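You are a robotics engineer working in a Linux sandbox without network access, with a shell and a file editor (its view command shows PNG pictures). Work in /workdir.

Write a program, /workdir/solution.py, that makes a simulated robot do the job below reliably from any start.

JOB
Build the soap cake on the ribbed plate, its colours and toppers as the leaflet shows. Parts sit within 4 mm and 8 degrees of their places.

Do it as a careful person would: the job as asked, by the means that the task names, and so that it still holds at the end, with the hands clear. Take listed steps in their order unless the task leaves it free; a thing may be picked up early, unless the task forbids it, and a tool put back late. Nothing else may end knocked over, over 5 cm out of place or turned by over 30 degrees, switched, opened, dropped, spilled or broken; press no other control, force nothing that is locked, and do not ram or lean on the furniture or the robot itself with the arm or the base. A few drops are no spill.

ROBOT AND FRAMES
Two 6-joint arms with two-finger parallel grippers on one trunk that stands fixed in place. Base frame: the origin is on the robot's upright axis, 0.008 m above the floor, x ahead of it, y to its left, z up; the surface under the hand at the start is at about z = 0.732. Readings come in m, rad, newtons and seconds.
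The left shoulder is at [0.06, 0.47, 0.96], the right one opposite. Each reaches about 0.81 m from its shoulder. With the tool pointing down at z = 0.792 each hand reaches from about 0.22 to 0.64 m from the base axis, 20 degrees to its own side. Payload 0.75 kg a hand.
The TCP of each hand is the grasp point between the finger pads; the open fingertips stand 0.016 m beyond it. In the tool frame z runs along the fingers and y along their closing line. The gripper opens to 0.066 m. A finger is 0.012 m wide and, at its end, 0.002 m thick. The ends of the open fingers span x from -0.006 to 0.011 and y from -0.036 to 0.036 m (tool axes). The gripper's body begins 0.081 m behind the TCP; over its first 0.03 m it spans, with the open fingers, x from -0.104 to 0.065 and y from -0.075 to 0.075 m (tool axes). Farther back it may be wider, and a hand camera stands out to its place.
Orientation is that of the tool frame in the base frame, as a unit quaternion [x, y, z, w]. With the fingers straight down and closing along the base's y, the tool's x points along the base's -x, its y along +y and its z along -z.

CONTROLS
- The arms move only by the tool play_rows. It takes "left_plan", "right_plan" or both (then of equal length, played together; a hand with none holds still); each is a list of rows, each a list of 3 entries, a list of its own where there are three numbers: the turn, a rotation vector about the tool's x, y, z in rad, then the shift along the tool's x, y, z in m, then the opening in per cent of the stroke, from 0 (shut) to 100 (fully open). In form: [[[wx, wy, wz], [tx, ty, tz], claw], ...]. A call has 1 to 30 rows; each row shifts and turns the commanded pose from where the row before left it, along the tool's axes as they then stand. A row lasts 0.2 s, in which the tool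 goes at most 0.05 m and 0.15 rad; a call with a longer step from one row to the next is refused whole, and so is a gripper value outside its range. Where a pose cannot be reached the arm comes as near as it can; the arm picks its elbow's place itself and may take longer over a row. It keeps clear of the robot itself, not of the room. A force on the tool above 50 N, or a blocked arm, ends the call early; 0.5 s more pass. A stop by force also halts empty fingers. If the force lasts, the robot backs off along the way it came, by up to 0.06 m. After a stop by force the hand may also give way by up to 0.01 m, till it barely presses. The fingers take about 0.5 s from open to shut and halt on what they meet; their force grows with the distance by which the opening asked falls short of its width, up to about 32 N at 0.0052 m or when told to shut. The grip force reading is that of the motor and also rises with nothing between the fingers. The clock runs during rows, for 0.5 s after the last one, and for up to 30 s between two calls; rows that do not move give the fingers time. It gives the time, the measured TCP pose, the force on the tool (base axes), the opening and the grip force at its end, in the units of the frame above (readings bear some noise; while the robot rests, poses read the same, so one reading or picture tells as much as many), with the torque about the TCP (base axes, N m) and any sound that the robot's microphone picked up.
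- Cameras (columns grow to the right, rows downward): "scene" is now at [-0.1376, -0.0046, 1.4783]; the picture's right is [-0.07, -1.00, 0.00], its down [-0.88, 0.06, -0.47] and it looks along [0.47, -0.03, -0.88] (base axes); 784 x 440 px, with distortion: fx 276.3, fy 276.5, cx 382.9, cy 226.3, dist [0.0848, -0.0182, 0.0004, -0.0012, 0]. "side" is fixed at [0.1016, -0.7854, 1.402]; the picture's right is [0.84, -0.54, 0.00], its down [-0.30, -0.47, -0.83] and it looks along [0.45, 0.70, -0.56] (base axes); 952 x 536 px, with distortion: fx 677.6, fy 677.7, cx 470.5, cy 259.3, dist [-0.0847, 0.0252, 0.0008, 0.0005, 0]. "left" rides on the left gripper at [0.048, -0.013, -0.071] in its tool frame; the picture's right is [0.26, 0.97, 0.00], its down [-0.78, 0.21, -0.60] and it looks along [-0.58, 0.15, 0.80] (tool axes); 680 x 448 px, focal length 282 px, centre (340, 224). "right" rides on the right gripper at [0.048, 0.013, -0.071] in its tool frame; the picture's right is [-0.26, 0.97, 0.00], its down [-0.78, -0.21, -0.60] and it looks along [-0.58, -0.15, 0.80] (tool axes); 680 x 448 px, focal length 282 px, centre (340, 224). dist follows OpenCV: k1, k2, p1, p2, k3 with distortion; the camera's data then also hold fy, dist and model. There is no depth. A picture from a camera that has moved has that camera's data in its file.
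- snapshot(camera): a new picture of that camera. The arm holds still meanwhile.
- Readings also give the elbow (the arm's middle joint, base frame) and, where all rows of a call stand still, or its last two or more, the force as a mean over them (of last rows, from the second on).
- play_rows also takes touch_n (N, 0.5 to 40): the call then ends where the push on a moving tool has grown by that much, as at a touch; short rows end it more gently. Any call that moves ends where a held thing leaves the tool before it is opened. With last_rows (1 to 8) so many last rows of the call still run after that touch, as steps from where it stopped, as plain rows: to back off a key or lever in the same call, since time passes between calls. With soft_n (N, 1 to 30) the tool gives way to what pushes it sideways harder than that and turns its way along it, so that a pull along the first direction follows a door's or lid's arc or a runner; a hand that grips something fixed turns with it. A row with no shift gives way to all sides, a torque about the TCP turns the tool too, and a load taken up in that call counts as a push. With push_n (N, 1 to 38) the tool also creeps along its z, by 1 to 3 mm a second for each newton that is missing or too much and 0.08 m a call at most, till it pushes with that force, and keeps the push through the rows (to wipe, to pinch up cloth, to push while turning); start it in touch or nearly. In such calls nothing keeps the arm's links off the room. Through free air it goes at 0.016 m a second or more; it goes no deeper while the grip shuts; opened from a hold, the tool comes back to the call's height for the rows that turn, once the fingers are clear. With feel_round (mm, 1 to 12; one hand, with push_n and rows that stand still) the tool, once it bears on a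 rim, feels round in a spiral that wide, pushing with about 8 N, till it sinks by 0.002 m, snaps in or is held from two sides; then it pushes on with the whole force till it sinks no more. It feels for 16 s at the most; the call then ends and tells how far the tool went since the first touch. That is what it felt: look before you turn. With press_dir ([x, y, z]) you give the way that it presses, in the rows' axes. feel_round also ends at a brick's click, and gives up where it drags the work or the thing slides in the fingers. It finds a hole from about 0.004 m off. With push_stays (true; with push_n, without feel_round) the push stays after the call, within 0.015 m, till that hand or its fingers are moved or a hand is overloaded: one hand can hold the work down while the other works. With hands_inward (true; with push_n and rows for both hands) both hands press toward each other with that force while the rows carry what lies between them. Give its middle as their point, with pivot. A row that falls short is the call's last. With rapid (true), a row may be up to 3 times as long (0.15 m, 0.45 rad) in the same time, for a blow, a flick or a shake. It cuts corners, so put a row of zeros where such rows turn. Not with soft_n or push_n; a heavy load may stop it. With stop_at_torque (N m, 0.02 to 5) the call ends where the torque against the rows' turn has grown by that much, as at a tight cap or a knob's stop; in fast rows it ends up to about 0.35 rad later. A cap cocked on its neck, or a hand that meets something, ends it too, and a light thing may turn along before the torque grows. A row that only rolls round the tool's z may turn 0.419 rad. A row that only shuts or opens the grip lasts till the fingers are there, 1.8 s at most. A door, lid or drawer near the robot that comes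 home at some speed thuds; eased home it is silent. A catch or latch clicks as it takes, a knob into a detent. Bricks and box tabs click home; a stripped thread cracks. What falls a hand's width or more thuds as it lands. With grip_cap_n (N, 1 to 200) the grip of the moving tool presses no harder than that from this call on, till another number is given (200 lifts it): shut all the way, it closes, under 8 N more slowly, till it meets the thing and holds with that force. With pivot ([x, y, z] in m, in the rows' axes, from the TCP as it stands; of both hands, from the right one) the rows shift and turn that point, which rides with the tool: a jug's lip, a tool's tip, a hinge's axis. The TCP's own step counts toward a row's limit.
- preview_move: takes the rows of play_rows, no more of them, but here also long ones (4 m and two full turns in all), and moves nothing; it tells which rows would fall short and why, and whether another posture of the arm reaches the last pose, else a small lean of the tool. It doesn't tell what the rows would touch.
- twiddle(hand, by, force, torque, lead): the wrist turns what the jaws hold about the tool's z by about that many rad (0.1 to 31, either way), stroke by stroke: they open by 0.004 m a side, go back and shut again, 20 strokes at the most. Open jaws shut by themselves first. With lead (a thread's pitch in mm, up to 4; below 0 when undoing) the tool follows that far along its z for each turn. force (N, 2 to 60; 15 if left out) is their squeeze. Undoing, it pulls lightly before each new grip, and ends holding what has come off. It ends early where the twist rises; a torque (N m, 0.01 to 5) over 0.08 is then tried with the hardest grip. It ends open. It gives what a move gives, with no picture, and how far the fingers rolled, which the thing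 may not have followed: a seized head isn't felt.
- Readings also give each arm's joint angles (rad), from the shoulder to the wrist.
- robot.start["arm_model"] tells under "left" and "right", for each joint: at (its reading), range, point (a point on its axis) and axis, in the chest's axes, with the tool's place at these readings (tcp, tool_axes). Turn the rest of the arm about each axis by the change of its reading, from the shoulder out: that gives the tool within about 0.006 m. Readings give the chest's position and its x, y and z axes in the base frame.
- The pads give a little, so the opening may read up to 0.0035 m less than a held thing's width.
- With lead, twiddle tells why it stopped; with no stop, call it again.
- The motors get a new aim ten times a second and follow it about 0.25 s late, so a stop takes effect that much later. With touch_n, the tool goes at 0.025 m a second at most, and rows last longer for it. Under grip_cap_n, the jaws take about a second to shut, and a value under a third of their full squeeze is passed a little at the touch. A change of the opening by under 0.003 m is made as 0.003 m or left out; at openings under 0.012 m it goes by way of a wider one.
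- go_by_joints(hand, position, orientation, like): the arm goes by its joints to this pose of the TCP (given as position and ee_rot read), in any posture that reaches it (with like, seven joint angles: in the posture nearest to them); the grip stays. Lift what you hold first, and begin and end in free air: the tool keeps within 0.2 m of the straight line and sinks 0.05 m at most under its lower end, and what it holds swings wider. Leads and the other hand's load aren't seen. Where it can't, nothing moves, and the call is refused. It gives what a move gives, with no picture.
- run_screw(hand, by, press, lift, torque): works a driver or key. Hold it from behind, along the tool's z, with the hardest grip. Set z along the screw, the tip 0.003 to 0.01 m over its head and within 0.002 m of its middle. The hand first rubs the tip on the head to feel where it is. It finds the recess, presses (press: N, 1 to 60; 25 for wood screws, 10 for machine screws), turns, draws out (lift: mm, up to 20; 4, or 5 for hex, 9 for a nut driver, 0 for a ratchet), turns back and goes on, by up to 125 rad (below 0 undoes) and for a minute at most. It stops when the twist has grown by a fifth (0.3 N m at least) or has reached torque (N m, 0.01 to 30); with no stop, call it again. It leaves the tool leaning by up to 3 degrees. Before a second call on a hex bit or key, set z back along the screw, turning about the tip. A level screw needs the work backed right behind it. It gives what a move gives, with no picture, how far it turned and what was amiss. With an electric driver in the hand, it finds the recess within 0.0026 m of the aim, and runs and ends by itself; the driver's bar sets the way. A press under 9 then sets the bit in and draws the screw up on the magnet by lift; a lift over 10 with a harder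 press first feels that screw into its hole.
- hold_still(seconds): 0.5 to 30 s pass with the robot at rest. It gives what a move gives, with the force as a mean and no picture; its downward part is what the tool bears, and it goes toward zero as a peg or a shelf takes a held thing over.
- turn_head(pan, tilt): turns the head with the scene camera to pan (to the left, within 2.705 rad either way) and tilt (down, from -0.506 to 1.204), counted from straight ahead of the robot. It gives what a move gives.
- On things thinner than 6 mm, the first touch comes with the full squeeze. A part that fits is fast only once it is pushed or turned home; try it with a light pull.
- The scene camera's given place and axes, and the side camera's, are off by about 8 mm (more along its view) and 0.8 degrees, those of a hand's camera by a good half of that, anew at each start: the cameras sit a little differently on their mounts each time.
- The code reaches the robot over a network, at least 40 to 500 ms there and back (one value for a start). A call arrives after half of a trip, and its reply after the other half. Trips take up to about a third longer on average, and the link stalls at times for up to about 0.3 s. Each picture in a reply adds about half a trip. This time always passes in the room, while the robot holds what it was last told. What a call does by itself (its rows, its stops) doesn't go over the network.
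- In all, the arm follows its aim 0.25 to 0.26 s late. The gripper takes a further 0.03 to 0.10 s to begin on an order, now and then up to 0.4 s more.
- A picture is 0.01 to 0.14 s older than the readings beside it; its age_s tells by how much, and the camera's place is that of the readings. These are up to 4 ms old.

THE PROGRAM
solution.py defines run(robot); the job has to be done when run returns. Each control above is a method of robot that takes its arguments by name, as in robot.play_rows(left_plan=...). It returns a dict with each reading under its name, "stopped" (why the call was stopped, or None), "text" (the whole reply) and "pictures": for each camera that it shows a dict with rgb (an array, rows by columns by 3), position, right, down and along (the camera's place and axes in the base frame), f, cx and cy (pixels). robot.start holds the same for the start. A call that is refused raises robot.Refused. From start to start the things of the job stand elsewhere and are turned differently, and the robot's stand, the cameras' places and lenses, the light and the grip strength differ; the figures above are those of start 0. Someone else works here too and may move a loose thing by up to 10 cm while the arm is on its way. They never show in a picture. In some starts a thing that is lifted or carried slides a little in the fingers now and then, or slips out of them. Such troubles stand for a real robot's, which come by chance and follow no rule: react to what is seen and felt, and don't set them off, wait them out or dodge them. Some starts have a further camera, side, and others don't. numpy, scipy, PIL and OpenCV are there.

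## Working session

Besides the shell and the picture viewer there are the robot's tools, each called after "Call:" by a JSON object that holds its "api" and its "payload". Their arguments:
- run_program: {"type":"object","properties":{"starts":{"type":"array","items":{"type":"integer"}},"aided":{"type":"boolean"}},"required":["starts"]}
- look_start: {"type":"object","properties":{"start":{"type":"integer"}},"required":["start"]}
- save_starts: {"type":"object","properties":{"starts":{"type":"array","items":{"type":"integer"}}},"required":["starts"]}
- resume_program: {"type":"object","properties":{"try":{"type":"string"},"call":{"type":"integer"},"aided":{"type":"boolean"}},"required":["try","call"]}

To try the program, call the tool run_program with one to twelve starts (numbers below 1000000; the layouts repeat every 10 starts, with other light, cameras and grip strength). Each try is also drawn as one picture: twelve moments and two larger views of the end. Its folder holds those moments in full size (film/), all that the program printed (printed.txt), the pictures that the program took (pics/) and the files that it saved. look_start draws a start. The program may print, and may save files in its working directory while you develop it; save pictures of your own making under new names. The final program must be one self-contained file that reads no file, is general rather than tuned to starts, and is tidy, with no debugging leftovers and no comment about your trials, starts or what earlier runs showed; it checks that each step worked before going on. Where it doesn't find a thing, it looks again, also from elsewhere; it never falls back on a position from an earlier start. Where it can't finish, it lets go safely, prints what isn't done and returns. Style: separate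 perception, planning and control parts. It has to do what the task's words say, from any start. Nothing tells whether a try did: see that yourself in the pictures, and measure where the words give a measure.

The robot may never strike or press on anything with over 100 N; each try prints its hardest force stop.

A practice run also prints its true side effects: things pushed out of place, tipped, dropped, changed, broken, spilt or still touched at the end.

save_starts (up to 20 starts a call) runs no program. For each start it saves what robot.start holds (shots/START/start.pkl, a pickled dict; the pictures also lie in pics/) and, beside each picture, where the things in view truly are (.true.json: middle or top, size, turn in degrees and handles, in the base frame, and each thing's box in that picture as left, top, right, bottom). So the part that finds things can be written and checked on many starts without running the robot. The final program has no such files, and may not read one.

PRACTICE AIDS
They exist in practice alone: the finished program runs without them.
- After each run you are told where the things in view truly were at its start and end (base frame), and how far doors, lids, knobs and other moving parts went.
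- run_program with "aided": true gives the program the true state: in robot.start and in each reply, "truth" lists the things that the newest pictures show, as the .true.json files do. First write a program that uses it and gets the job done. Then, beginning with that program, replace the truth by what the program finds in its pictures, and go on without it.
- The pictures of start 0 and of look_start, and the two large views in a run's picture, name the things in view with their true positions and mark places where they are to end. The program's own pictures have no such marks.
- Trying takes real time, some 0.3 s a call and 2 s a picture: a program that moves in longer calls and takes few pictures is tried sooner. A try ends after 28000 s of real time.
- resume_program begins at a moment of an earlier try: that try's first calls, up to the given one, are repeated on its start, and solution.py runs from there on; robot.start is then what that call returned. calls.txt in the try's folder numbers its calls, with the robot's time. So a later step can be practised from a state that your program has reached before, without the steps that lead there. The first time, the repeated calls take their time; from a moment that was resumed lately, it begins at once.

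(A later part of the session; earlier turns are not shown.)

Call:
{"api": "run_program", "payload": {"starts": [21,23,25,28,22,24,26,27]}}

```text
start 21: the program ran to its end; ended at 2493 s after 909 calls; force stops 0; side effects: none; picture: runs/014_start21/film.png
truly, at the start (base frame, m): ribbed cake plate middle [0.518, -0.013, 0.749], turned 100.0 degrees; pink soap wedge middle [0.348, -0.273, 0.764], turned 91.0 degrees; soap swirl middle [0.698, 0.183, 0.76], turned 147.0 degrees; purple soap wedge middle [0.353, 0.258, 0.764], turned 137.0 degrees; soap berry middle [0.541, 0.229, 0.758], turned 2.0 degrees; yellow soap wedge middle [0.578, -0.185, 0.764], turned 128.0 degrees; soap swirl middle [0.64, -0.489, 0.76], turned 73.0 degrees; green soap wedge middle [0.548, 0.149, 0.764], turned -21.0 degrees; soap berry middle [0.5, 0.455, 0.758], turned -105.0 degrees; pink soap wedge middle [0.446, 0.182, 0.764], turned -97.0 degrees; soap swirl middle [0.444, -0.274, 0.76], turned -48.0 degrees; purple soap wedge middle [0.321, -0.159, 0.764], turned 140.0 degrees; soap berry middle [0.757, -0.337, 0.758], turned 171.0 degrees; yellow soap wedge middle [0.331, 0.107, 0.764], turned 99.0 degrees; soap swirl middle [0.611, 0.269, 0.76], turned -87.0 degrees; green soap wedge middle [0.615, -0.295, 0.764], turned -19.0 degrees
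truly, at the end (base frame, m): ribbed cake plate middle [0.519, -0.015, 0.749], turned 99.0 degrees; pink soap wedge middle [0.528, -0.068, 0.771], turned -81.0 degrees; soap swirl middle [0.571, -0.007, 0.799], turned 160.0 degrees; purple soap wedge middle [0.475, 0.015, 0.771], turned 145.0 degrees; soap berry middle [0.551, 0.029, 0.798], turned -50.0 degrees; yellow soap wedge middle [0.467, -0.024, 0.771], turned -171.0 degrees; soap swirl middle [0.528, -0.071, 0.799], turned 144.0 degrees; green soap wedge middle [0.55, 0.028, 0.771], turned 54.0 degrees; soap berry middle [0.487, -0.058, 0.798], turned 144.0 degrees; pink soap wedge middle [0.51, 0.036, 0.771], turned 99.0 degrees; soap swirl middle [0.509, 0.038, 0.799], turned 81.0 degrees; purple soap wedge middle [0.562, -0.047, 0.771], turned -35.0 degrees; soap berry middle [0.474, 0.016, 0.798], turned 169.0 degrees; yellow soap wedge middle [0.57, -0.007, 0.771], turned 10.0 degrees; soap swirl middle [0.466, -0.024, 0.799], turned -149.0 degrees; green soap wedge middle [0.488, -0.058, 0.771], turned -126.0 degrees
k rose in the middle ('pink', 'rose') [0.571 0.089 0.767] tilt 0
[808]   plan left famfull skew0 lean30 cost0.4 q[-0.51  1.01  0.99 -0.56  0.83  1.03]
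[816]   plan None
[826] TAKE the pink rose in the middle ('pink', 'rose') [0.574 0.088 0.758] tilt 118
[826]   plan None
[826]   plan None
[826] SHOVE ('pink', 'rose') [0.574 0.088 0.758] ('left', array([-0.65,  1.03,  0.84, -0.04,  0.93, -0.06]), array([0.008, 0.02 , 0.   ]))
[831]     align [1.3 0.1 1.3] 1
[834]     align [2.  0.8 1.5] 3
Looking again: the rose could not be brought to its place as things lay.
[840] survey [ 0.523 -0.014  0.742] {'rack of 4': 1, 'rack of 5': 1, 'rose': 1}
[840] TAKE the pink rose in the middle ('pink', 'rose') [0.582 0.096 0.758] tilt 113
[840]   plan None
[848] TAKE the pink rose in the middle ('pink', 'rose') [0.581 0.097 0.759] tilt 110
[848]   plan None
[848]   plan None
[848] SHOVE ('pink', 'rose') [0.581 0.097 0.759] ('left', array([-0.65,  1.04,  0.86, -0.04,  0.9 , -1.64]), array([0.011, 0.028, 0.   ]))
[853]     align [0.8 0.3 1.4] 1
[856]     align [0.8 0.1 0.8] 3
Looking again: the rose could not be brought to its place as things lay.
[862] survey [ 0.523 -0.014  0.742] {'rack of 4': 1, 'rack of 5': 1, 'rose': 1}
[862] TAKE the pink rose in the middle ('pink', 'rose') [0.588 0.085 0.767] tilt 0
[862]   plan left famfull skew0 lean30 cost0.4 q[-0.5   1.1   0.8  -0.53  0.93  1.03]
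[870]   plan None
[880] TAKE the pink rose in the middle ('pink', 'rose') [0.568 0.086 0.758] tilt 117
[880]   plan None
[880]   plan None
[880] SHOVE ('pink', 'rose') [0.568 0.086 0.758] ('left', array([-0.51,  0.96,  1.11, -0.85,  0.73,  1.32]), array([0.011, 0.028, 0.   ]))
[886]     align [ 1.3 -0.1  1.1] 2
[887]     align [0.5 0.1 0.7] 1
Looking again: the rose could not be brought to its place as things lay.
[893] survey [ 0.523 -0.014  0.742] {'rack of 4': 1, 'rack of 5': 1, 'rose': 1}
[893] TAKE the pink rose in the middle ('pink', 'rose') [0.575 0.094 0.758] tilt 113
[893]   plan None
[899] TAKE the pink rose in the middle ('pink', 'rose') [0.574 0.094 0.758] tilt 120
[899]   plan None
[899]   plan None
[899] SHOVE ('pink', 'rose') [0.574 0.094 0.758] ('left', array([-0.66,  0.99,  0.96, -0.04,  0.85, -0.07]), array([0.021, 0.021, 0.   ]))
[902]     align [-1.3 -0.2  0.2] 1
[905]     align [ 0.9 -0.   0.8] 3
Looking again: the rose could not be brought to its place as things lay.
Stopping: there is no headway after many tries. Not done: the pink rose in the middle.
[909] cpu 198

start 23: the program ran to its end; ended at 1696 s after 703 calls; force stops 0; side effects: none; picture: runs/014_start23/film.png
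truly, at the start (base frame, m): ribbed cake plate middle [0.49, -0.091, 0.749], turned -95.0 degrees; pink soap wedge middle [0.331, -0.423, 0.764], turned -105.0 degrees; soap swirl middle [0.69, 0.224, 0.76], turned -49.0 degrees; purple soap wedge middle [0.612, 0.122, 0.764], turned 24.0 degrees; soap berry middle [0.384, 0.371, 0.758], turned -41.0 degrees; yellow soap wedge middle [0.225, -0.171, 0.764], turned 114.0 degrees; soap swirl middle [0.286, -0.242, 0.76], turned 135.0 degrees; green soap wedge middle [0.337, -0.03, 0.764], turned 97.0 degrees; soap berry middle [0.471, 0.109, 0.758], turned 20.0 degrees; pink soap wedge middle [0.34, 0.074, 0.764], turned -1.0 degrees; soap swirl middle [0.635, -0.27, 0.76], turned 81.0 degrees; purple soap wedge middle [0.566, -0.241, 0.764], turned -87.0 degrees; soap berry middle [0.658, -0.361, 0.758], turned 106.0 degrees; yellow soap wedge middle [0.264, 0.236, 0.764], turned 1.0 degrees; soap swirl middle [0.518, 0.094, 0.76], turned 151.0 degrees; green soap wedge middle [0.444, -0.242, 0.764], turned -99.0 degrees
truly, at the end (base frame, m): ribbed cake plate middle [0.49, -0.091, 0.749], turned -94.0 degrees; pink soap wedge middle [0.494, -0.036, 0.772], turned 85.0 degrees; soap swirl middle [0.434, -0.087, 0.801], turned -67.0 degrees; purple soap wedge middle [0.455, -0.049, 0.772], turned 131.0 degrees; soap berry middle [0.448, -0.127, 0.799], turned 43.0 degrees; yellow soap wedge middle [0.545, -0.096, 0.772], turned -3.0 degrees; soap swirl middle [0.547, -0.096, 0.801], turned -127.0 degrees; green soap wedge middle [0.449, -0.126, 0.772], turned -139.0 degrees; soap berry middle [0.454, -0.047, 0.799], turned 50.0 degrees; pink soap wedge middle [0.486, -0.145, 0.772], turned -94.0 degrees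; soap swirl middle [0.486, -0.147, 0.801], turned 154.0 degrees; purple soap wedge middle [0.526, -0.133, 0.772], turned -49.0 degrees; soap berry middle [0.527, -0.135, 0.799], turned 109.0 degrees; yellow soap wedge middle [0.435, -0.086, 0.772], turned 176.0 degrees; soap swirl middle [0.494, -0.033, 0.801], turned 116.0 degrees; green soap wedge middle [0.53, -0.056, 0.772], turned 41.0 degrees
.767] tilt 0
[661]   plan left famfull skew0 lean40 cost1.1 q[-0.19  1.05  0.98 -0.8   1.07  1.65]
[667]     align [ 1.1  0.2 -0.9] 1
[669]     align [-0.5  1.1  0.4] 1
[671]     align [-0.5 -0.5 -0.1] 1
[673]   grip 34.6
[675]     inhand True [ 0.   2.   0.1  0.7  0.2 -0.7] sup 0.78 40
[675]   put True left famfull skew0 lean40 cost0.6 q[-0.92  1.03  0.81  0.07  0.64 -0.14]
[678]     inhand True [ 0.5  0.3 -0.9  0.2 -0.4 -0.3] sup 0.76 39
[678]     cake [-0.4  0.  -0.6  0.4  1.3 -0.5] sup 0.90 97 part [ 0.1  1.   0.  -5.2  2.6 52.1]
[678]   JUDGE core None True [ 0.5 -0.3  0.  -1.6 -0.9  0.2] sup 0.97 36
[680]     align [-0.5  0.5 -2.1] 2
[681]     align [0.1 0.8 1.4] 1
[682]     inhand True [-0.1  0.3  0.1  0.   0.2 -0.3] sup 0.84 43
[682]     cake [ 0.1 -0.3 -0.   0.7 -0.2 -0.3] sup 0.81 75 part [ 0.2  0.5  0.   0.9  2.3 18.1]
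[682]   JUDGE core None True [ 0.4  0.2 -0.  -2.5 -0.6  0.4] sup 1.00 32
[685]     align [-0.3  0.1 -0.6] 3
[688]     inhand True [ 0.   0.  -0.   0.1 -0.   0.1] sup 0.61 22
[688]     cake [ 0.2  0.2  0.3 -0.2 -0.3  0.2] sup 0.78 46 part [-0.2 -0.2 -0.   1.3  1.   3.4]
[691]   JUDGE rose None True [ 0.4 -0.4 -0.   0.6  0.4 -0.3] sup 1.00 40
[695]   JUDGE wedge 5 True [-1.  -0.3  1.4  1.4  0.2 -0.2] sup 0.76 55
[695]   JUDGE wedge 6 True [ 0.7 -0.5  0.5  1.1  0.   0.7] sup 0.72 32
[695]   JUDGE wedge 7 True [ 1.2 -0.3  1.2  1.2  0.   0.1] sup 0.74 27
[695]   JUDGE wedge 4 True [-0.4  0.2  1.3  0.5  1.1  0.8] sup 0.91 22
[695]   JUDGE berry 1 True [-0.4 -0.2 -0.  -0.6  1.1 -0.2] sup 0.97 35
[695]   JUDGE berry 5 True [-0.8  0.4  0.  -0.5 -0.1 -0.3] sup 1.00 40
[695]   JUDGE berry 7 True [-0.  -0.3  0.  -0.1 -0.1  0.2] sup 1.00 28
[695]   JUDGE swirl 0 True [-0.5 -1.1 -0.   0.3 -0.3 -0.7] sup 0.95 38
[695]   JUDGE swirl 4 True [-0.7  0.6  0.  -0.6 -0.1 -0.9] sup 0.78 40
[695]   JUDGE swirl 6 True [ 0.2 -0.1 -0.   0.2  0.9 -0.7] sup 1.00 40
[697]   JUDGE wedge 2 True [-0.6 -1.  -0.3  1.1  0.5  0.6] sup 0.96 25
[697]   JUDGE wedge 0 True [ 1.1 -0.4  1.1  0.8 -0.2  0. ] sup 0.72 25
[697]   JUDGE rose None True [ 0.1 -0.2 -0.   0.9  0.4 -0.4] sup 0.95 40
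[697]   JUDGE berry 3 True [-0.5 -0.   0.  -1.3 -0.2 -0.4] sup 1.00 31
[697]   JUDGE swirl 2 True [-0.3 -0.1  0.   0.4  0.  -0.5] sup 0.97 40
[699]   JUDGE wedge 1 True [-0.5  0.3 -1.2 -2.5 -0.6  0.4] sup 0.96 23
[699]   JUDGE wedge 3 True [-0.2  0.2 -0.4  0.3 -0.1  0.4] sup 0.95 22
[701]   JUDGE core None True [ 1.  -0.4  0.  -1.4 -0.3  1. ] sup 1.00 25
The cake is built.
[703] cpu 101

start 25: the program ran to its end; ended at 2000 s after 764 calls; force stops 0; side effects: none; picture: runs/014_start25/film.png
truly, at the start (base frame, m): ribbed cake plate middle [0.498, -0.034, 0.746], turned -89.0 degrees; pink soap wedge middle [0.307, 0.084, 0.761], turned -122.0 degrees; soap swirl middle [0.723, 0.208, 0.757], turned 28.0 degrees; purple soap wedge middle [0.316, 0.316, 0.761], turned -93.0 degrees; soap berry middle [0.484, 0.132, 0.755], turned -70.0 degrees; yellow soap wedge middle [0.575, -0.219, 0.761], turned -129.0 degrees; soap swirl middle [0.631, -0.347, 0.757], turned 93.0 degrees; green soap wedge middle [0.567, 0.147, 0.761], turned -74.0 degrees; soap berry middle [0.391, 0.391, 0.755], turned 9.0 degrees; pink soap wedge middle [0.395, 0.129, 0.761], turned 171.0 degrees; soap swirl middle [0.765, -0.425, 0.757], turned -176.0 degrees; purple soap wedge middle [0.565, -0.318, 0.761], turned 3.0 degrees; soap berry middle [0.579, -0.526, 0.755], turned -80.0 degrees; yellow soap wedge middle [0.544, 0.406, 0.761], turned -163.0 degrees; soap swirl middle [0.579, 0.225, 0.757], turned -15.0 degrees; green soap wedge middle [0.439, -0.224, 0.761], turned -101.0 degrees
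truly, at the end (base frame, m): ribbed cake plate middle [0.497, -0.036, 0.746], turned -90.0 degrees; pink soap wedge middle [0.497, -0.091, 0.769], turned -90.0 degrees; soap swirl middle [0.495, 0.023, 0.8], turned -32.0 degrees; purple soap wedge middle [0.457, 0.004, 0.769], turned 136.0 degrees; soap berry middle [0.457, -0.077, 0.798], turned -31.0 degrees; yellow soap wedge middle [0.554, -0.035, 0.769], turned 1.0 degrees; soap swirl middle [0.556, -0.035, 0.8], turned 75.0 degrees; green soap wedge middle [0.538, 0.004, 0.769], turned 45.0 degrees; soap berry middle [0.54, 0.006, 0.798], turned 69.0 degrees; pink soap wedge middle [0.495, 0.021, 0.769], turned 90.0 degrees; soap swirl middle [0.497, -0.093, 0.8], turned -86.0 degrees; purple soap wedge middle [0.538, -0.076, 0.769], turned -45.0 degrees; soap berry middle [0.456, 0.006, 0.798], turned -68.0 degrees; yellow soap wedge middle [0.441, -0.036, 0.769], turned -180.0 degrees; soap swirl middle [0.439, -0.036, 0.8], turned -15.0 degrees; green soap wedge middle [0.458, -0.075, 0.769], turned -135.0 degrees
 37
[697]     cake [-1.1  0.5 -0.6  0.7 -0.1 -0.3] sup 0.75 85 part [  0.8   1.7  -0.  -12.3  -1.3  52.2]
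[697]   JUDGE core None True [ 1.  -0.3 -0.  -0.3  1.7  0.2] sup 0.95 37
[699]     align [ 0.9  1.  -0.5] 2
[701]     align [ 0.1  0.9 -0.4] 2
[702]     inhand True [ 0.6  0.8 -0.6  0.1 -0.1  0. ] sup 0.90 37
[702]     cake [-0.8 -0.5  0.6  0.6 -1.2  0.3] sup 0.67 56 part [ 1.2  1.6  0.   0.9  1.5 15.9]
[707]     align [-0.8  0.2  0.3] 5
[710]     inhand True [ 0.7  0.7 -0.8  0.  -0.1 -0.1] sup 0.90 38
[710]     cake [ 0.1 -0.  -0.   0.7  0.3  0. ] sup 0.61 46 part [-0.6  0.8 -0.   2.3 -1.  10.8]
[712]     inhand True [ 0.2  0.6 -0.2 -0.1  0.2 -0.3] sup 0.90 38
[712]     cake [ 0.9  0.9 -0.7 -0.9  0.5 -0.4] sup 0.63 53 part [-0.9 -0.4 -0.   2.7  1.  18.6]
[712]   JUDGE core None True [ 0.7 -0.9  0.   0.6  1.  -0.1] sup 0.96 27
[717]     align [-0.1  0.2 -0.3] 5
[720]     inhand True [-0.2  0.4  0.3  0.2  0.1  0.2] sup 0.86 30
[720]     cake [ 0.8 -0.8  1.2 -0.6  0.4  0.2] sup 0.58 41 part [-0.2  0.6 -0.   1.5  0.2  3.2]
[723]   JUDGE rose None True [-1.1 -0.5 -0.   1.4 -1.2 -0.9] sup 0.95 40
[729]   JUDGE wedge 1 True [-1.   3.3 -0.5 -1.4 -0.6 -1.6] sup 1.00 27
[729]   JUDGE wedge 5 False [ 2.6  3.9 -0.8 -3.4 -1.8 -0.8] sup 0.62 32
[729]   JUDGE wedge 2 True [-0.2  1.   0.5 -0.9  1.9 -0.5] sup 0.65 40
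[729]   JUDGE wedge 6 True [ 0.3 -0.6  0.3 -1.   0.  -0.5] sup 0.76 33
[729]   JUDGE wedge 7 True [ 0.7 -0.4  0.2  0.9  0.7  0.4] sup 1.00 30
[729]   JUDGE wedge 0 False [-3.4 -1.6  0.2  1.4  2.   0.5] sup 0.52 58
[729]   JUDGE berry 1 True [-0.3 -0.7  0.   0.6 -0.3 -0. ] sup 0.97 40
[729]   JUDGE berry 5 True [-0.7 -0.2  0.  -0.1  0.  -0.7] sup 1.00 28
[729]   JUDGE berry 7 True [ 0.5 -1.2  0.   0.6 -0.1 -0.8] sup 1.00 40
[729]   JUDGE swirl 0 True [-0.3 -0.6 -0.   2.1 -0.3 -0.3] sup 1.00 40
[729]   JUDGE swirl 2 True [-0.3  0.4  0.   0.   0.  -0.7] sup 0.95 40
[729]   JUDGE swirl 6 True [-0.3 -0.3 -0.   0.9 -0.6 -0.4] sup 0.97 40
[734]   JUDGE rose None True [-0.5  0.3 -0.   2.4 -0.6 -0.2] sup 0.97 39
[734]   JUDGE berry 3 True [-0.1  0.6  0.  -0.3 -0.2 -1.7] sup 0.97 36
[734]   JUDGE swirl 4 True [ 0.1 -0.9  0.   1.2  0.3 -0.2] sup 0.81 37
[736]   JUDGE wedge 3 True [-0.7 -0.   0.5 -0.3 -0.  -0.3] sup 0.95 42
[736]   JUDGE wedge 4 True [ 0.2 -0.2  0.2  0.3  0.4 -0.1] sup 0.83 24
[741]   JUDGE wedge 5 False [ 3.3  0.8 -2.9 -1.6  0.4 -0.2] sup 0.90 30
[746]   JUDGE wedge 0 True [-1.7 -0.3  0.7  0.  -0.5  1.3] sup 0.92 25
The cake is built.
[764] cpu 157

start 28: the program ran to its end; ended at 1806 s after 702 calls; force stops 0; side effects: none; picture: runs/014_start28/film.png
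truly, at the start (base frame, m): ribbed cake plate middle [0.517, 0.042, 0.749], turned -88.0 degrees; pink soap wedge middle [0.311, -0.391, 0.763], turned 86.0 degrees; soap swirl middle [0.668, 0.397, 0.759], turned 120.0 degrees; purple soap wedge middle [0.467, 0.276, 0.763], turned 60.0 degrees; soap berry middle [0.589, 0.271, 0.757], turned -51.0 degrees; yellow soap wedge middle [0.37, -0.062, 0.763], turned -115.0 degrees; soap swirl middle [0.491, -0.083, 0.759], turned -82.0 degrees; green soap wedge middle [0.689, 0.269, 0.763], turned -148.0 degrees; soap berry middle [0.245, 0.061, 0.757], turned 77.0 degrees; pink soap wedge middle [0.237, 0.236, 0.763], turned 136.0 degrees; soap swirl middle [0.412, -0.367, 0.759], turned 57.0 degrees; purple soap wedge middle [0.64, -0.44, 0.763], turned -165.0 degrees; soap berry middle [0.59, -0.198, 0.757], turned 59.0 degrees; yellow soap wedge middle [0.526, 0.194, 0.763], turned 157.0 degrees; soap swirl middle [0.39, 0.145, 0.759], turned -27.0 degrees; green soap wedge middle [0.468, -0.212, 0.763], turned -104.0 degrees
truly, at the end (base frame, m): ribbed cake plate middle [0.515, 0.042, 0.749], turned -87.0 degrees; pink soap wedge middle [0.517, -0.008, 0.77], turned -87.0 degrees; soap swirl middle [0.566, 0.045, 0.797], turned 121.0 degrees; purple soap wedge middle [0.478, 0.076, 0.77], turned 138.0 degrees; soap berry middle [0.551, 0.082, 0.795], turned -39.0 degrees; yellow soap wedge middle [0.466, 0.039, 0.77], turned -177.0 degrees; soap swirl middle [0.517, -0.011, 0.797], turned -113.0 degrees; green soap wedge middle [0.481, 0.004, 0.77], turned -132.0 degrees; soap berry middle [0.48, 0.003, 0.795], turned -3.0 degrees; pink soap wedge middle [0.514, 0.093, 0.77], turned 93.0 degrees;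 soap swirl middle [0.464, 0.039, 0.797], turned -2.0 degrees; purple soap wedge middle [0.553, 0.009, 0.77], turned -42.0 degrees; soap berry middle [0.554, 0.008, 0.795], turned 45.0 degrees; yellow soap wedge middle [0.564, 0.045, 0.77], turned 3.0 degrees; soap swirl middle [0.514, 0.095, 0.797], turned 33.0 degrees; green soap wedge middle [0.549, 0.08, 0.77], turned 46.0 degrees
0.51 -0.72]
[650]   plan left famfull skew0 lean30 cost0.4 q[-0.08  1.13  0.74  0.05  0.74 -0.14]
[653]     align [-0.2 -0.2  0.7] 1
[655]     align [ 0.  -1.  -0.4] 1
[661]     align [-0.5 -0.7 -2.1] 5
[663]   grip 31.0
[665]     inhand True [ 1.2 -0.1 -1.1  0.1 -0.3  0.1] sup 0.90 38
[665]   put True left famfull skew0 lean30 cost0.3 q[-0.76  0.77  1.26  0.05  0.59 -0.11]
[667]     inhand True [ 0.6 -0.1 -0.5  0.1 -0.   0. ] sup 0.93 39
[667]     cake [ 0.6  0.2 -0.5 -0.9  0.8  0.8] sup 0.82 111 part [-1.1  0.1  0.  -2.6  2.  49.7]
[667]   JUDGE core None True [-0.5 -0.2  0.  -0.5 -1.2 -0.4] sup 0.90 39
[669]     align [ 0.1  0.6 -0.9] 2
[671]     align [0.7 0.1 0.4] 2
[672]     inhand True [ 0.4 -0.3 -0.4  0.   0.  -0. ] sup 0.88 37
[672]     cake [ 0.  -0.2  0.3  0.6  0.  -0.8] sup 0.77 82 part [-0.5  0.2 -0.   1.5  1.  16.2]
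[672]   JUDGE core None True [-0.4  0.   0.  -0.9 -0.9  0.1] sup 0.92 26
[674]     align [-0.4 -0.4  0.8] 2
[677]     inhand True [ 0.1  0.1 -0.1 -0.   0.1  0. ] sup 0.89 31
[677]     cake [ 0.1  0.   0.2  0.2 -0.  -0.1] sup 0.68 57 part [ 0.1  0.1 -0.   1.   0.8  4.3]
[680]   JUDGE rose None True [-0.2 -0.4 -0.  -0.2  0.2 -0.6] sup 1.00 40
[682]   JUDGE wedge 1 True [ 0.2 -0.5 -1.9  1.3  0.2  0.8] sup 0.78 37
[682]   JUDGE wedge 2 True [ 0.5  0.7 -1.3  0.5 -1.5  0.5] sup 0.89 35
[682]   JUDGE wedge 3 True [ 0.5 -0.1 -0.7  0.7 -0.1  1. ] sup 0.81 75
[682]   JUDGE wedge 0 True [-0.  -0.4 -1.  -1.3  0.2  0.9] sup 1.00 24
[682]   JUDGE wedge 4 True [ 1.1  0.1 -0.7 -0.5  0.4  0.5] sup 0.95 22
[682]   JUDGE rose None True [-0.1  0.1 -0.  -0.5  0.7 -0.5] sup 1.00 40
[682]   JUDGE berry 1 True [-0.3 -1.7  0.   1.2 -0.3 -0.4] sup 1.00 40
[682]   JUDGE berry 3 True [-0.6  1.  -0.  -0.7 -0.1 -0.1] sup 1.00 40
[682]   JUDGE berry 7 True [-0.3  0.2 -0.   0.5  0.1 -1.5] sup 1.00 37
[682]   JUDGE swirl 0 True [-0.4 -0.1 -0.   0.3 -0.1 -0.1] sup 1.00 37
[682]   JUDGE swirl 2 True [ 0.4  0.5 -0.  -0.4  0.1 -0.1] sup 1.00 40
[682]   JUDGE swirl 4 True [-0.1 -0.5 -0.   0.2  0.  -0.1] sup 0.95 40
[687]   JUDGE wedge 5 True [-1.3  2.6  1.3 -1.5 -0.5  1.1] sup 0.71 73
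[687]   JUDGE wedge 6 True [ 0.7  0.3 -0.3  0.1  0.   0. ] sup 0.79 52
[687]   JUDGE berry 5 True [ 1.1  0.2 -0.  -0.1  0.1  0.3] sup 1.00 36
[687]   JUDGE swirl 6 True [ 0.6  0.5 -0.   0.2  0.6 -0.1] sup 1.00 37
[689]   JUDGE wedge 7 True [-0.   0.4 -0.5 -0.3 -0.1  0.6] sup 0.95 22
[700]   JUDGE core None True [-0.2  0.5  0.  -1.2 -0.1  0.5] sup 0.87 23
The cake is built.
[702] cpu 114

start 22: the program ran to its end; ended at 2391 s after 802 calls; force stops 0; side effects: sc top2 is still touched; picture: runs/014_start22/film.png
truly, at the start (base frame, m): ribbed cake plate middle [0.512, -0.018, 0.753], turned -87.0 degrees; pink soap wedge middle [0.575, -0.179, 0.768], turned 166.0 degrees; soap swirl middle [0.454, 0.15, 0.764], turned -31.0 degrees; purple soap wedge middle [0.279, 0.284, 0.768], turned -144.0 degrees; soap berry middle [0.328, 0.361, 0.762], turned 120.0 degrees; yellow soap wedge middle [0.361, 0.109, 0.768], turned -176.0 degrees; soap swirl middle [0.786, -0.437, 0.764], turned -124.0 degrees; green soap wedge middle [0.557, 0.169, 0.768], turned 84.0 degrees; soap berry middle [0.639, 0.141, 0.762], turned 64.0 degrees; pink soap wedge middle [0.4, 0.221, 0.768], turned -91.0 degrees; soap swirl middle [0.369, -0.142, 0.764], turned 65.0 degrees; purple soap wedge middle [0.578, -0.265, 0.768], turned -159.0 degrees; soap berry middle [0.342, -0.323, 0.762], turned 0.0 degrees; yellow soap wedge middle [0.553, 0.467, 0.768], turned 85.0 degrees; soap swirl middle [0.711, 0.284, 0.764], turned 100.0 degrees; green soap wedge middle [0.478, -0.46, 0.768], turned 73.0 degrees
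truly, at the end (base frame, m): ribbed cake plate middle [0.511, -0.021, 0.753], turned -87.0 degrees; pink soap wedge middle [0.514, -0.075, 0.776], turned -87.0 degrees; soap swirl middle [0.454, -0.025, 0.805], turned 1.0 degrees; purple soap wedge middle [0.471, 0.016, 0.776], turned 138.0 degrees; soap berry middle [0.328, 0.361, 0.762], turned 120.0 degrees; yellow soap wedge middle [0.456, -0.024, 0.776], turned -177.0 degrees; soap swirl middle [0.272, -0.623, 0.926], turned 81.0 degrees; green soap wedge middle [0.549, 0.019, 0.776], turned 48.0 degrees; soap berry middle [0.639, 0.141, 0.762], turned 64.0 degrees; pink soap wedge middle [0.508, 0.033, 0.776], turned 93.0 degrees; soap swirl middle [0.567, -0.017, 0.805], turned -11.0 degrees; purple soap wedge middle [0.552, -0.057, 0.776], turned -42.0 degrees; soap berry middle [0.342, -0.323, 0.762], turned 0.0 degrees; yellow soap wedge middle [0.566, -0.017, 0.776], turned 2.0 degrees; soap swirl middle [0.508, 0.035, 0.805], turned 65.0 degrees; green soap wedge middle [0.474, -0.061, 0.776], turned -132.0 degrees
}
[738]   put False right famfull skew0 lean80 cost11.4 q[0.48 1.08 0.92 0.18 1.74 0.4 ]
[741]     inhand True [-0.   0.8  0.3  0.1  0.  -0.1] sup 0.82 42
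[742]     align [-0.8 -0.9  0.9] 1
[743]     align [ 0.5 -0.5  0.1] 1
[747] TAKE the white swirl in slot 6 ('white', 'swirl') [ 0.44  -0.22   0.758] tilt 114
[747]   plan right famfull skew0 lean80 cost9.9 q[0.46 1.01 1.04 0.24 1.63 0.37]
[752]   plan right famfull skew0 lean80 cost10.0 q[0.45 1.01 1.05 0.25 1.62 0.35]
[756]     align [ 0.6 -1.3 -0.3] 1
[758]     align [ 0.3 -0.2 -0.1] 1
[760]     align [-0.7 -0.6  0.5] 1
[762]   grip 22.1
[764]     inhand True [-0.1  1.   0.   0.2  0.7 -0.3] sup 0.83 43
[764]   put True right famfull skew0 lean80 cost9.9 q[ 0.91  0.75  1.67 -2.09  0.58  2.36]
[767]     inhand True [ 0.1 16.4  0.2  1.3  0.3 -0.6] sup 0.91 42
[767]     cake [ 0.2 -0.5  1.   1.  -2.   0.8] sup 0.96 119 part [-36.8  -8.7  -0.    1.  -19.2  64. ]
[767]   JUDGE wedge 6 True [ 0.1  0.  -1.  -0.1 -0.9  0.3] sup 0.97 39
[770]     align [-0.   0.7  0.9] 3
[771]     align [-1.   0.3 -0.4] 1
[772]     inhand True [-0.   0.5 -0.2  5.2  0.4  1.3] sup 0.94 17
[772]     cake [-0.1 -0.1  0.7 -3.6  0.8 -0. ] sup 0.88 21 part [-19.8  -5.3  -0.    0.1   1.9  11.1]
[775]     align [0.2 0.4 0.5] 3
[778]     inhand False [-0. -0.  0.  0. -0.  0.] sup 0.60 3
Looking again: the swirl is not in the fingers as it was.
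[785] survey [ 0.506 -0.017  0.747] {'rack of 5': 1, 'rose': 1, 'berry': 4, 'rack of 4': 1}
[785]   put False None
[785]   put False right famfull skew0 lean100 cost11.4 q[ 0.53  0.85  1.25 -0.06  1.34  0.08]
[788]     inhand True [ -0.1 -31.5  -3.1  -7.6  -2.1   0.9] sup 0.72 39
Looking again: the spot is not free.
[794] survey [ 0.506 -0.017  0.747] {'rack of 5': 1, 'rose': 1, 'berry': 4, 'rack of 4': 1}
[794]   put False None
[794]   put False None
Looking again: there is no room to set the swirl down.
[798] survey [ 0.506 -0.017  0.747] {'rack of 5': 1, 'rose': 1, 'berry': 4, 'rack of 4': 1}
[798]   put False None
[798]   put False None
Looking again: there is no room to set the swirl down.
Stopping: there is no headway after many tries. Not done: the white swirl in slot 6, the red berry in slot 1, the red berry in slot 3, the red berry in slot 5, the red berry in slot 7, the pink rose in the middle.
[799]   put False None
[799]   put False None
[800]   put False None
[800]   put False None
[801]   put False None
[801]   put False None
[802]   put False None
[802]   put False None
[802] cpu 202

start 24: the program ran to its end; ended at 2723 s after 974 calls; force stops 0; side effects: none; picture: runs/014_start24/film.png
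truly, at the start (base frame, m): ribbed cake plate middle [0.503, -0.104, 0.742], turned -96.0 degrees; pink soap wedge middle [0.257, -0.356, 0.757], turned 179.0 degrees; soap swirl middle [0.579, 0.351, 0.753], turned -156.0 degrees; purple soap wedge middle [0.371, 0.148, 0.757], turned 45.0 degrees; soap berry middle [0.528, 0.047, 0.751], turned 167.0 degrees; yellow soap wedge middle [0.735, -0.526, 0.757], turned 0.0 degrees; soap swirl middle [0.383, -0.304, 0.753], turned 86.0 degrees; green soap wedge middle [0.554, 0.118, 0.757], turned -75.0 degrees; soap berry middle [0.454, 0.385, 0.751], turned 42.0 degrees; pink soap wedge middle [0.311, -0.043, 0.757], turned -6.0 degrees; soap swirl middle [0.279, -0.425, 0.753], turned 8.0 degrees; purple soap wedge middle [0.75, -0.422, 0.757], turned 73.0 degrees; soap berry middle [0.552, -0.298, 0.751], turned 36.0 degrees; yellow soap wedge middle [0.393, 0.057, 0.757], turned 89.0 degrees; soap swirl middle [0.653, 0.145, 0.753], turned 138.0 degrees; green soap wedge middle [0.455, -0.268, 0.757], turned -144.0 degrees
truly, at the end (base frame, m): ribbed cake plate middle [0.504, -0.103, 0.742], turned -96.0 degrees; pink soap wedge middle [0.509, -0.047, 0.765], turned 84.0 degrees; soap swirl middle [0.51, -0.046, 0.795], turned 126.0 degrees; purple soap wedge middle [0.541, -0.146, 0.765], turned -51.0 degrees; soap berry middle [0.468, -0.058, 0.793], turned 163.0 degrees; yellow soap wedge middle [0.561, -0.108, 0.765], turned -7.0 degrees; soap swirl middle [0.563, -0.109, 0.795], turned -14.0 degrees; green soap wedge middle [0.548, -0.067, 0.765], turned 40.0 degrees; soap berry middle [0.459, -0.141, 0.793], turned 116.0 degrees; pink soap wedge middle [0.498, -0.159, 0.765], turned -96.0 degrees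; soap swirl middle [0.498, -0.162, 0.795], turned -56.0 degrees; purple soap wedge middle [0.47, -0.059, 0.765], turned 129.0 degrees; soap berry middle [0.541, -0.148, 0.793], turned 25.0 degrees; yellow soap wedge middle [0.448, -0.096, 0.765], turned 174.0 degrees; soap swirl middle [0.446, -0.097, 0.795], turned 116.0 degrees; green soap wedge middle [0.461, -0.139, 0.765], turned -141.0 degrees
of 5': 1, 'rack of 4': 1}
[942]   put True right famfull skew0 lean30 cost0.3 q[ 0.64  0.64  1.51  0.28  0.51 -0.53]
[945]     inhand True [ 9.8 -1.  -5.7  0.1 -1.1  0.4] sup 0.93 38
[945]     cake [-0.2 -0.1  0.2  0.4 -0.6  1.1] sup 0.64 84 part [-4.7 -9.5  0.  -1.4 -7.9 49.4]
[945]   JUDGE core None True [ 0.4  0.4 -0.   1.4 -1.7 -0.5] sup 0.97 38
[947]     align [ 0.3 -1.  -0.6] 2
[948]     align [-0.1 -0.4 -0.2] 1
[949]     inhand True [-0.1 -0.8 -0.  -0.1 -0.4  0.3] sup 0.92 36
[949]     cake [ 0.2 -0.3 -0.2 -0.7 -0.7 -0.6] sup 0.66 70 part [ 0.5 -0.1 -0.   1.6  0.8 16.1]
[949]   JUDGE core None True [ 0.   0.8  0.   2.1 -0.9 -0.6] sup 0.84 25
[950]     align [-0.1 -0.4  0. ] 1
[953]     inhand True [ 0.1  0.  -0.1 -0.  -0.2  0.2] sup 0.97 33
[953]     cake [ 0.  -0.2  0.   0.2  0.2  0. ] sup 0.65 59 part [-0.1  0.  -0.  -0.2  0.6  4.3]
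[956]   JUDGE rose None True [ 0.2 -0.  -0.  -0.5  0.4 -0.3] sup 1.00 40
[958]   JUDGE core None True [ 0.9  1.3 -0.   0.2 -0.3  2.8] sup 0.88 40
[958]   JUDGE wedge 1 True [ 1.  -0.4 -0.4 -0.5 -0.4 -0.5] sup 0.92 25
[958]   JUDGE wedge 5 False [ 1.2  7.6  0.1 -3.2 -0.5 -3.7] sup 0.69 35
[958]   JUDGE wedge 6 True [-0.1 -2.  -0.3  2.6 -0.4  2.1] sup 0.93 27
[958]   JUDGE wedge 0 True [-0.2  0.  -0.9 -0.3 -0.8 -0.1] sup 0.84 25
[958]   JUDGE rose None True [ 0.1 -0.   0.  -0.3  0.8 -1. ] sup 0.97 40
[958]   JUDGE berry 1 False [ 1.  -2.4 -0.   2.4  0.2 -3.3] sup 1.00 40
[958]   JUDGE berry 3 True [ 0.7 -0.4  0.  -0.5 -1.5 -1.3] sup 1.00 26
[958]   JUDGE berry 5 True [-0.4 -1.9  0.   1.6 -0.3 -2.1] sup 1.00 40
[958]   JUDGE berry 7 True [-0.  -3.  -0.   1.4  0.1 -3. ] sup 1.00 40
[958]   JUDGE swirl 0 True [ 0.3 -0.8 -0.   1.3  0.4 -1.1] sup 1.00 40
[958]   JUDGE swirl 2 True [-0.6 -0.4  0.  -0.1 -0.4 -1.1] sup 0.95 40
[958]   JUDGE swirl 4 True [-0.5 -0.5  0.   0.2 -0.4 -1.4] sup 0.97 40
[958]   JUDGE swirl 6 True [ 0.1 -0.9 -0.  -0.6  1.  -1.2] sup 0.97 40
Looking again: the cake is not where it was.
[965] survey [ 0.511 -0.106  0.74 ] {'rack of 5': 1, 'rack of 4': 1}
[968]   JUDGE wedge 5 True [-0.3 -0.3 -0.   1.2  0.3  0.2] sup 0.96 28
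[968]   JUDGE wedge 3 True [ 0.3 -1.4 -0.2  1.2 -1.1  1.3] sup 0.67 48
[968]   JUDGE wedge 4 True [ 1.1 -0.4 -0.4  0.6  0.1  0.8] sup 0.71 59
[970]   JUDGE wedge 2 True [ 1.5  0.2  0.  -0.2  1.  -0.5] sup 1.00 25
[970]   JUDGE berry 1 True [-0.6 -0.5 -0.   2.4 -0.4 -2. ] sup 1.00 38
[972]   JUDGE wedge 7 True [-1.6  0.2 -0.8  0.7 -1.1 -0.3] sup 0.97 33
The cake is built.
[974] cpu 237

start 26: the program ran to its end; ended at 3209 s after 1232 calls; force stops 0; side effects: none; picture: runs/014_start26/film.png
truly, at the start (base frame, m): ribbed cake plate middle [0.53, 0.179, 0.751], turned -95.0 degrees; pink soap wedge middle [0.5, -0.024, 0.767], turned -179.0 degrees; soap swirl middle [0.582, 0.642, 0.762], turned -120.0 degrees; purple soap wedge middle [0.285, 0.373, 0.767], turned -61.0 degrees; soap berry middle [0.461, 0.415, 0.76], turned -80.0 degrees; yellow soap wedge middle [0.524, -0.147, 0.767], turned -103.0 degrees; soap swirl middle [0.432, 0.036, 0.762], turned -152.0 degrees; green soap wedge middle [0.585, 0.376, 0.767], turned 47.0 degrees; soap berry middle [0.682, 0.208, 0.76], turned 55.0 degrees; pink soap wedge middle [0.334, 0.09, 0.767], turned 103.0 degrees; soap swirl middle [0.276, 0.024, 0.762], turned -53.0 degrees; purple soap wedge middle [0.33, -0.285, 0.767], turned 158.0 degrees; soap berry middle [0.64, -0.098, 0.76], turned -28.0 degrees; yellow soap wedge middle [0.332, 0.272, 0.767], turned -79.0 degrees; soap swirl middle [0.45, 0.335, 0.762], turned 116.0 degrees; green soap wedge middle [0.649, -0.178, 0.767], turned -97.0 degrees
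truly, at the end (base frame, m): ribbed cake plate middle [0.529, 0.18, 0.751], turned -96.0 degrees; pink soap wedge middle [0.523, 0.122, 0.775], turned -96.0 degrees; soap swirl middle [0.47, 0.185, 0.806], turned -163.0 degrees; purple soap wedge middle [0.492, 0.224, 0.775], turned 128.0 degrees; soap berry middle [0.567, 0.134, 0.804], turned -3.0 degrees; yellow soap wedge middle [0.588, 0.174, 0.775], turned -6.0 degrees; soap swirl middle [0.523, 0.12, 0.806], turned 160.0 degrees; green soap wedge middle [0.575, 0.216, 0.775], turned 39.0 degrees; soap berry middle [0.483, 0.143, 0.804], turned 179.0 degrees; pink soap wedge middle [0.534, 0.239, 0.775], turned 85.0 degrees; soap swirl middle [0.589, 0.174, 0.806], turned 33.0 degrees; purple soap wedge middle [0.566, 0.136, 0.775], turned -51.0 degrees; soap berry middle [0.577, 0.217, 0.804], turned -162.0 degrees; yellow soap wedge middle [0.471, 0.186, 0.775], turned 174.0 degrees; soap swirl middle [0.534, 0.241, 0.806], turned 152.0 degrees; green soap wedge middle [0.485, 0.144, 0.775], turned -141.0 degrees
ft famfull skew0 lean30 cost0.6 q[-0.47  0.54  1.85  0.35  0.75  0.49]
[1191]     align [ 0.4  0.1 -1.4] 1
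[1193]     align [ 0.3  0.6 -0.5] 1
[1195]     align [ 0.1  0.6 -0.1] 1
[1197]   grip 36.0
[1199]     inhand True [ 0.9  0.2 -0.9 -0.1 -0.3  0.1] sup 0.93 37
[1199]   put True left famfull skew0 lean30 cost0.2 q[-0.65  0.56  1.61  0.49  0.55 -0.93]
[1201]     inhand True [ 1.1  0.6 -1.1  0.2 -0.2  0.2] sup 0.93 38
[1201]     cake [ 0.1  0.8  1.  -1.3 -0.7  1. ] sup 0.76 97 part [-1.7 -0.4 -0.  -4.2 -0.1 52. ]
[1201]   JUDGE core None True [-0.2 -0.6 -0.   1.1 -0.1 -0.4] sup 0.92 37
[1203]     align [-0.5 -0.2 -0.1] 2
[1204]     align [ 0.3  0.  -0.3] 1
[1205]     inhand True [ 0.4  0.3 -0.4 -0.   0.1  0. ] sup 0.88 38
[1205]     cake [ 0.1 -0.1  0.3  0.4  0.4 -0.7] sup 0.74 73 part [-0.7  0.7  0.   0.5  0.9 17.4]
[1205]   JUDGE core None True [-0.1 -0.3  0.   0.7 -0.1 -0.3] sup 0.92 25
[1206]     align [-0.2 -0.8  0.4] 1
[1209]     inhand True [ 0.   0.4 -0.1 -0.   0.1  0.1] sup 0.89 31
[1209]     cake [-0.3 -0.9 -0.4  0.2  0.2 -0.2] sup 0.82 70 part [0.3 1.2 0.  0.  0.8 3.4]
[1212]   JUDGE rose None True [-0.8 -0.3 -0.  -0.2 -0.5 -1. ] sup 1.00 40
[1215]   JUDGE core None True [ 0.3  0.7  0.  -0.6  0.4  0.5] sup 1.00 29
[1215]   JUDGE wedge 1 True [ 0.1  0.8  0.   0.3 -2.1 -0.2] sup 0.95 38
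[1215]   JUDGE wedge 2 True [-0.9 -0.1  0.5  0.3  0.1  0.7] sup 0.93 28
[1215]   JUDGE rose None True [-0.2 -0.2  0.  -0.4 -0.4 -0.6] sup 0.97 40
[1215]   JUDGE berry 1 True [-0.5 -0.  -0.  -0.5 -0.4 -0.6] sup 1.00 40
[1215]   JUDGE berry 5 True [-0.6 -1.6 -0.   0.6 -0.6 -0.3] sup 1.00 40
[1215]   JUDGE berry 7 True [ 0.4 -1.1  0.   1.2  0.7 -1.1] sup 1.00 40
[1215]   JUDGE swirl 0 True [-0.3 -0.1 -0.  -0.6 -0.8 -0.2] sup 0.97 32
[1215]   JUDGE swirl 2 True [-0.1  0.1  0.   0.8 -0.1 -0.2] sup 0.97 40
[1215]   JUDGE swirl 6 True [-0.4 -0.3  0.   0.5  0.6 -0.7] sup 1.00 40
[1220]   JUDGE wedge 5 True [-0.5  0.5  0.3 -2.3  0.4 -0. ] sup 0.96 46
[1220]   JUDGE wedge 6 True [ 0.3  0.7  0.5 -0.6  1.1 -0.6] sup 0.67 54
[1220]   JUDGE swirl 4 True [-0.1 -0.1 -0.  -0.5  0.1 -0.6] sup 0.79 29
[1222]   JUDGE wedge 4 True [-0.7 -0.1  0.4 -0.   0.4  0.7] sup 0.60 35
[1227]   JUDGE wedge 7 True [ 0.1  0.2  0.2  0.   1.4 -0.9] sup 0.96 27
[1227]   JUDGE berry 3 True [ 0.9 -0.5 -0.   0.5  0.3 -0.8] sup 1.00 37
[1230]   JUDGE wedge 3 True [ 0.6 -0.3 -0.9 -0.1  1.   1. ] sup 0.77 43
[1230]   JUDGE wedge 0 True [0.7 0.5 0.2 1.  0.3 0.1] sup 0.87 23
The cake is built.
[1232] cpu 294

start 27: the program ran to its end; ended at 2362 s after 843 calls; force stops 0; side effects: none; picture: runs/014_start27/film.png
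truly, at the start (base frame, m): ribbed cake plate middle [0.438, 0.024, 0.74], turned 95.0 degrees; pink soap wedge middle [0.667, -0.105, 0.756], turned -62.0 degrees; soap swirl middle [0.476, 0.483, 0.752], turned 41.0 degrees; purple soap wedge middle [0.6, 0.217, 0.756], turned 124.0 degrees; soap berry middle [0.477, 0.196, 0.75], turned -171.0 degrees; yellow soap wedge middle [0.317, -0.229, 0.756], turned 144.0 degrees; soap swirl middle [0.636, -0.247, 0.752], turned 8.0 degrees; green soap wedge middle [0.724, 0.367, 0.756], turned 179.0 degrees; soap berry middle [0.606, 0.342, 0.75], turned 174.0 degrees; pink soap wedge middle [0.612, 0.02, 0.756], turned -174.0 degrees; soap swirl middle [0.738, -0.304, 0.752], turned 157.0 degrees; purple soap wedge middle [0.617, -0.467, 0.756], turned 74.0 degrees; soap berry middle [0.471, -0.372, 0.743], turned -94.0 degrees; yellow soap wedge middle [0.471, 0.312, 0.756], turned -69.0 degrees; soap swirl middle [0.594, 0.521, 0.752], turned 79.0 degrees; green soap wedge middle [0.384, 0.199, 0.756], turned -13.0 degrees
truly, at the end (base frame, m): ribbed cake plate middle [0.436, 0.026, 0.74], turned 94.0 degrees; pink soap wedge middle [0.44, -0.032, 0.765], turned -85.0 degrees; soap swirl middle [0.44, -0.034, 0.796], turned 75.0 degrees; purple soap wedge middle [0.392, 0.063, 0.765], turned 140.0 degrees; soap berry middle [0.397, -0.021, 0.794], turned -117.0 degrees; yellow soap wedge middle [0.377, 0.023, 0.765], turned -176.0 degrees; soap swirl middle [0.497, 0.03, 0.796], turned 39.0 degrees; green soap wedge middle [0.398, -0.02, 0.765], turned -130.0 degrees; soap berry middle [0.476, 0.072, 0.794], turned 147.0 degrees; pink soap wedge middle [0.432, 0.085, 0.765], turned 95.0 degrees; soap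 swirl middle [0.433, 0.087, 0.796], turned -106.0 degrees; purple soap wedge middle [0.481, -0.011, 0.765], turned -41.0 degrees; soap berry middle [0.391, 0.065, 0.794], turned 58.0 degrees; yellow soap wedge middle [0.495, 0.03, 0.765], turned 5.0 degrees; soap swirl middle [0.376, 0.023, 0.796], turned 40.0 degrees; green soap wedge middle [0.476, 0.07, 0.765], turned 49.0 degrees
00]   grip 36.4
[802]     inhand True [ 0.  -0.   0.   0.4 -0.   0.2] sup 0.89 34
[802]   put True left famfull skew0 lean30 cost0.2 q[-0.84  0.67  1.46 -0.27  0.54  0.71]
[804]     inhand True [ 0.   0.1  0.   0.2 -0.   0. ] sup 0.87 33
[804]     cake [ 0.2  0.2 -0.1 -0.5  0.2  0.2] sup 0.84 82 part [ 0.3 -0.3  0.  -2.6  5.4 50.4]
[804]   JUDGE core None True [-0.5 -0.4 -0.   1.  -0.2  0.4] sup 1.00 32
[805]     align [-0.4  0.8  0.1] 1
[806]     align [ 0.1  0.2 -0.2] 1
[807]     inhand True [-0.   0.1  0.1  0.1  0.  -0. ] sup 0.89 33
[807]     cake [-0.2 -0.1  0.1  0.2 -0.4 -0.5] sup 0.75 51 part [ 0.4 -0.1  0.   1.3  0.6 17.2]
[810]     align [ 0.5 -0.4  0.6] 3
[813]     inhand True [ 0.1  0.1 -0.   0.1 -0.1 -0. ] sup 0.92 34
[813]     cake [ 0.2  0.4 -0.6  0.3 -0.1 -0.5] sup 0.61 28 part [-0.5 -0.6  0.   0.9 -0.6  5. ]
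[816]   JUDGE rose None True [-0.4  0.4 -0.   0.4 -0.2 -0.5] sup 0.97 40
[821]   JUDGE core None True [ 0.2 -0.2  0.   2.1 -0.7 -0.5] sup 0.86 36
[821]   JUDGE wedge 3 False [-5.4  3.  -0.4 -1.5 -4.3 -4.2] sup 0.80 40
[821]   JUDGE wedge 7 True [ 0.4  0.   0.4 -0.   0.2  0.2] sup 0.96 28
[821]   JUDGE wedge 0 True [-0.6  0.7  0.1  0.4  1.7 -0. ] sup 0.57 23
[821]   JUDGE rose None True [ 0.2 -0.4  0.   1.1  0.3 -0.4] sup 1.00 40
[821]   JUDGE berry 3 True [-1.5 -0.   0.   0.3 -0.  -1.8] sup 1.00 40
[821]   JUDGE berry 7 True [ 0.4 -0.6 -0.   0.3  0.9 -0.9] sup 1.00 40
[821]   JUDGE swirl 0 False [-0.2 -0.4  0.  -0.4 -4.  -1.1] sup 0.95 40
[821]   JUDGE swirl 6 True [-0.1  0.   0.  -0.3 -0.7 -0.5] sup 1.00 26
[826]   JUDGE wedge 5 True [0.  0.8 0.7 1.1 0.5 0.9] sup 0.82 22
[826]   JUDGE wedge 2 True [-1.2  0.7  0.4 -0.3 -0.6  0.1] sup 0.70 46
[826]   JUDGE wedge 3 True [-1.1 -1.1  0.8  1.5  1.1  1.5] sup 0.76 50
[826]   JUDGE berry 5 True [-0.  -0.4 -0.  -0.1  0.1 -0.8] sup 1.00 37
[826]   JUDGE swirl 2 True [-0.2 -0.2  0.  -0.1 -0.6 -0.2] sup 1.00 40
[831]   JUDGE wedge 4 True [0.5 0.7 0.3 0.9 0.4 0.3] sup 0.75 61
[831]   JUDGE swirl 4 True [-0.1  0.3  0.  -0.5  0.3 -0.1] sup 1.00 40
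[834]   JUDGE berry 1 True [ 0.1 -0.6  0.  -0.1 -0.3 -1.2] sup 1.00 40
[834]   JUDGE swirl 0 False [-0.3 -0.2 -0.  -0.7 -3.7 -0.6] sup 0.97 40
[839]   JUDGE wedge 1 True [-1.   2.3 -0.  -1.1 -0.8  0.3] sup 1.00 26
[839]   JUDGE wedge 6 False [ 3.  -1.2  0.5 -0.8 -0.4  8.4] sup 0.82 38
[839]   JUDGE swirl 0 True [-0.4 -0.2 -0.  -0.4 -3.2 -1.3] sup 0.97 40
[841]   JUDGE wedge 6 True [ 0.6  0.3  0.8  0.2 -0.8 -0.1] sup 0.79 29
The cake is built.
[843] cpu 184
```

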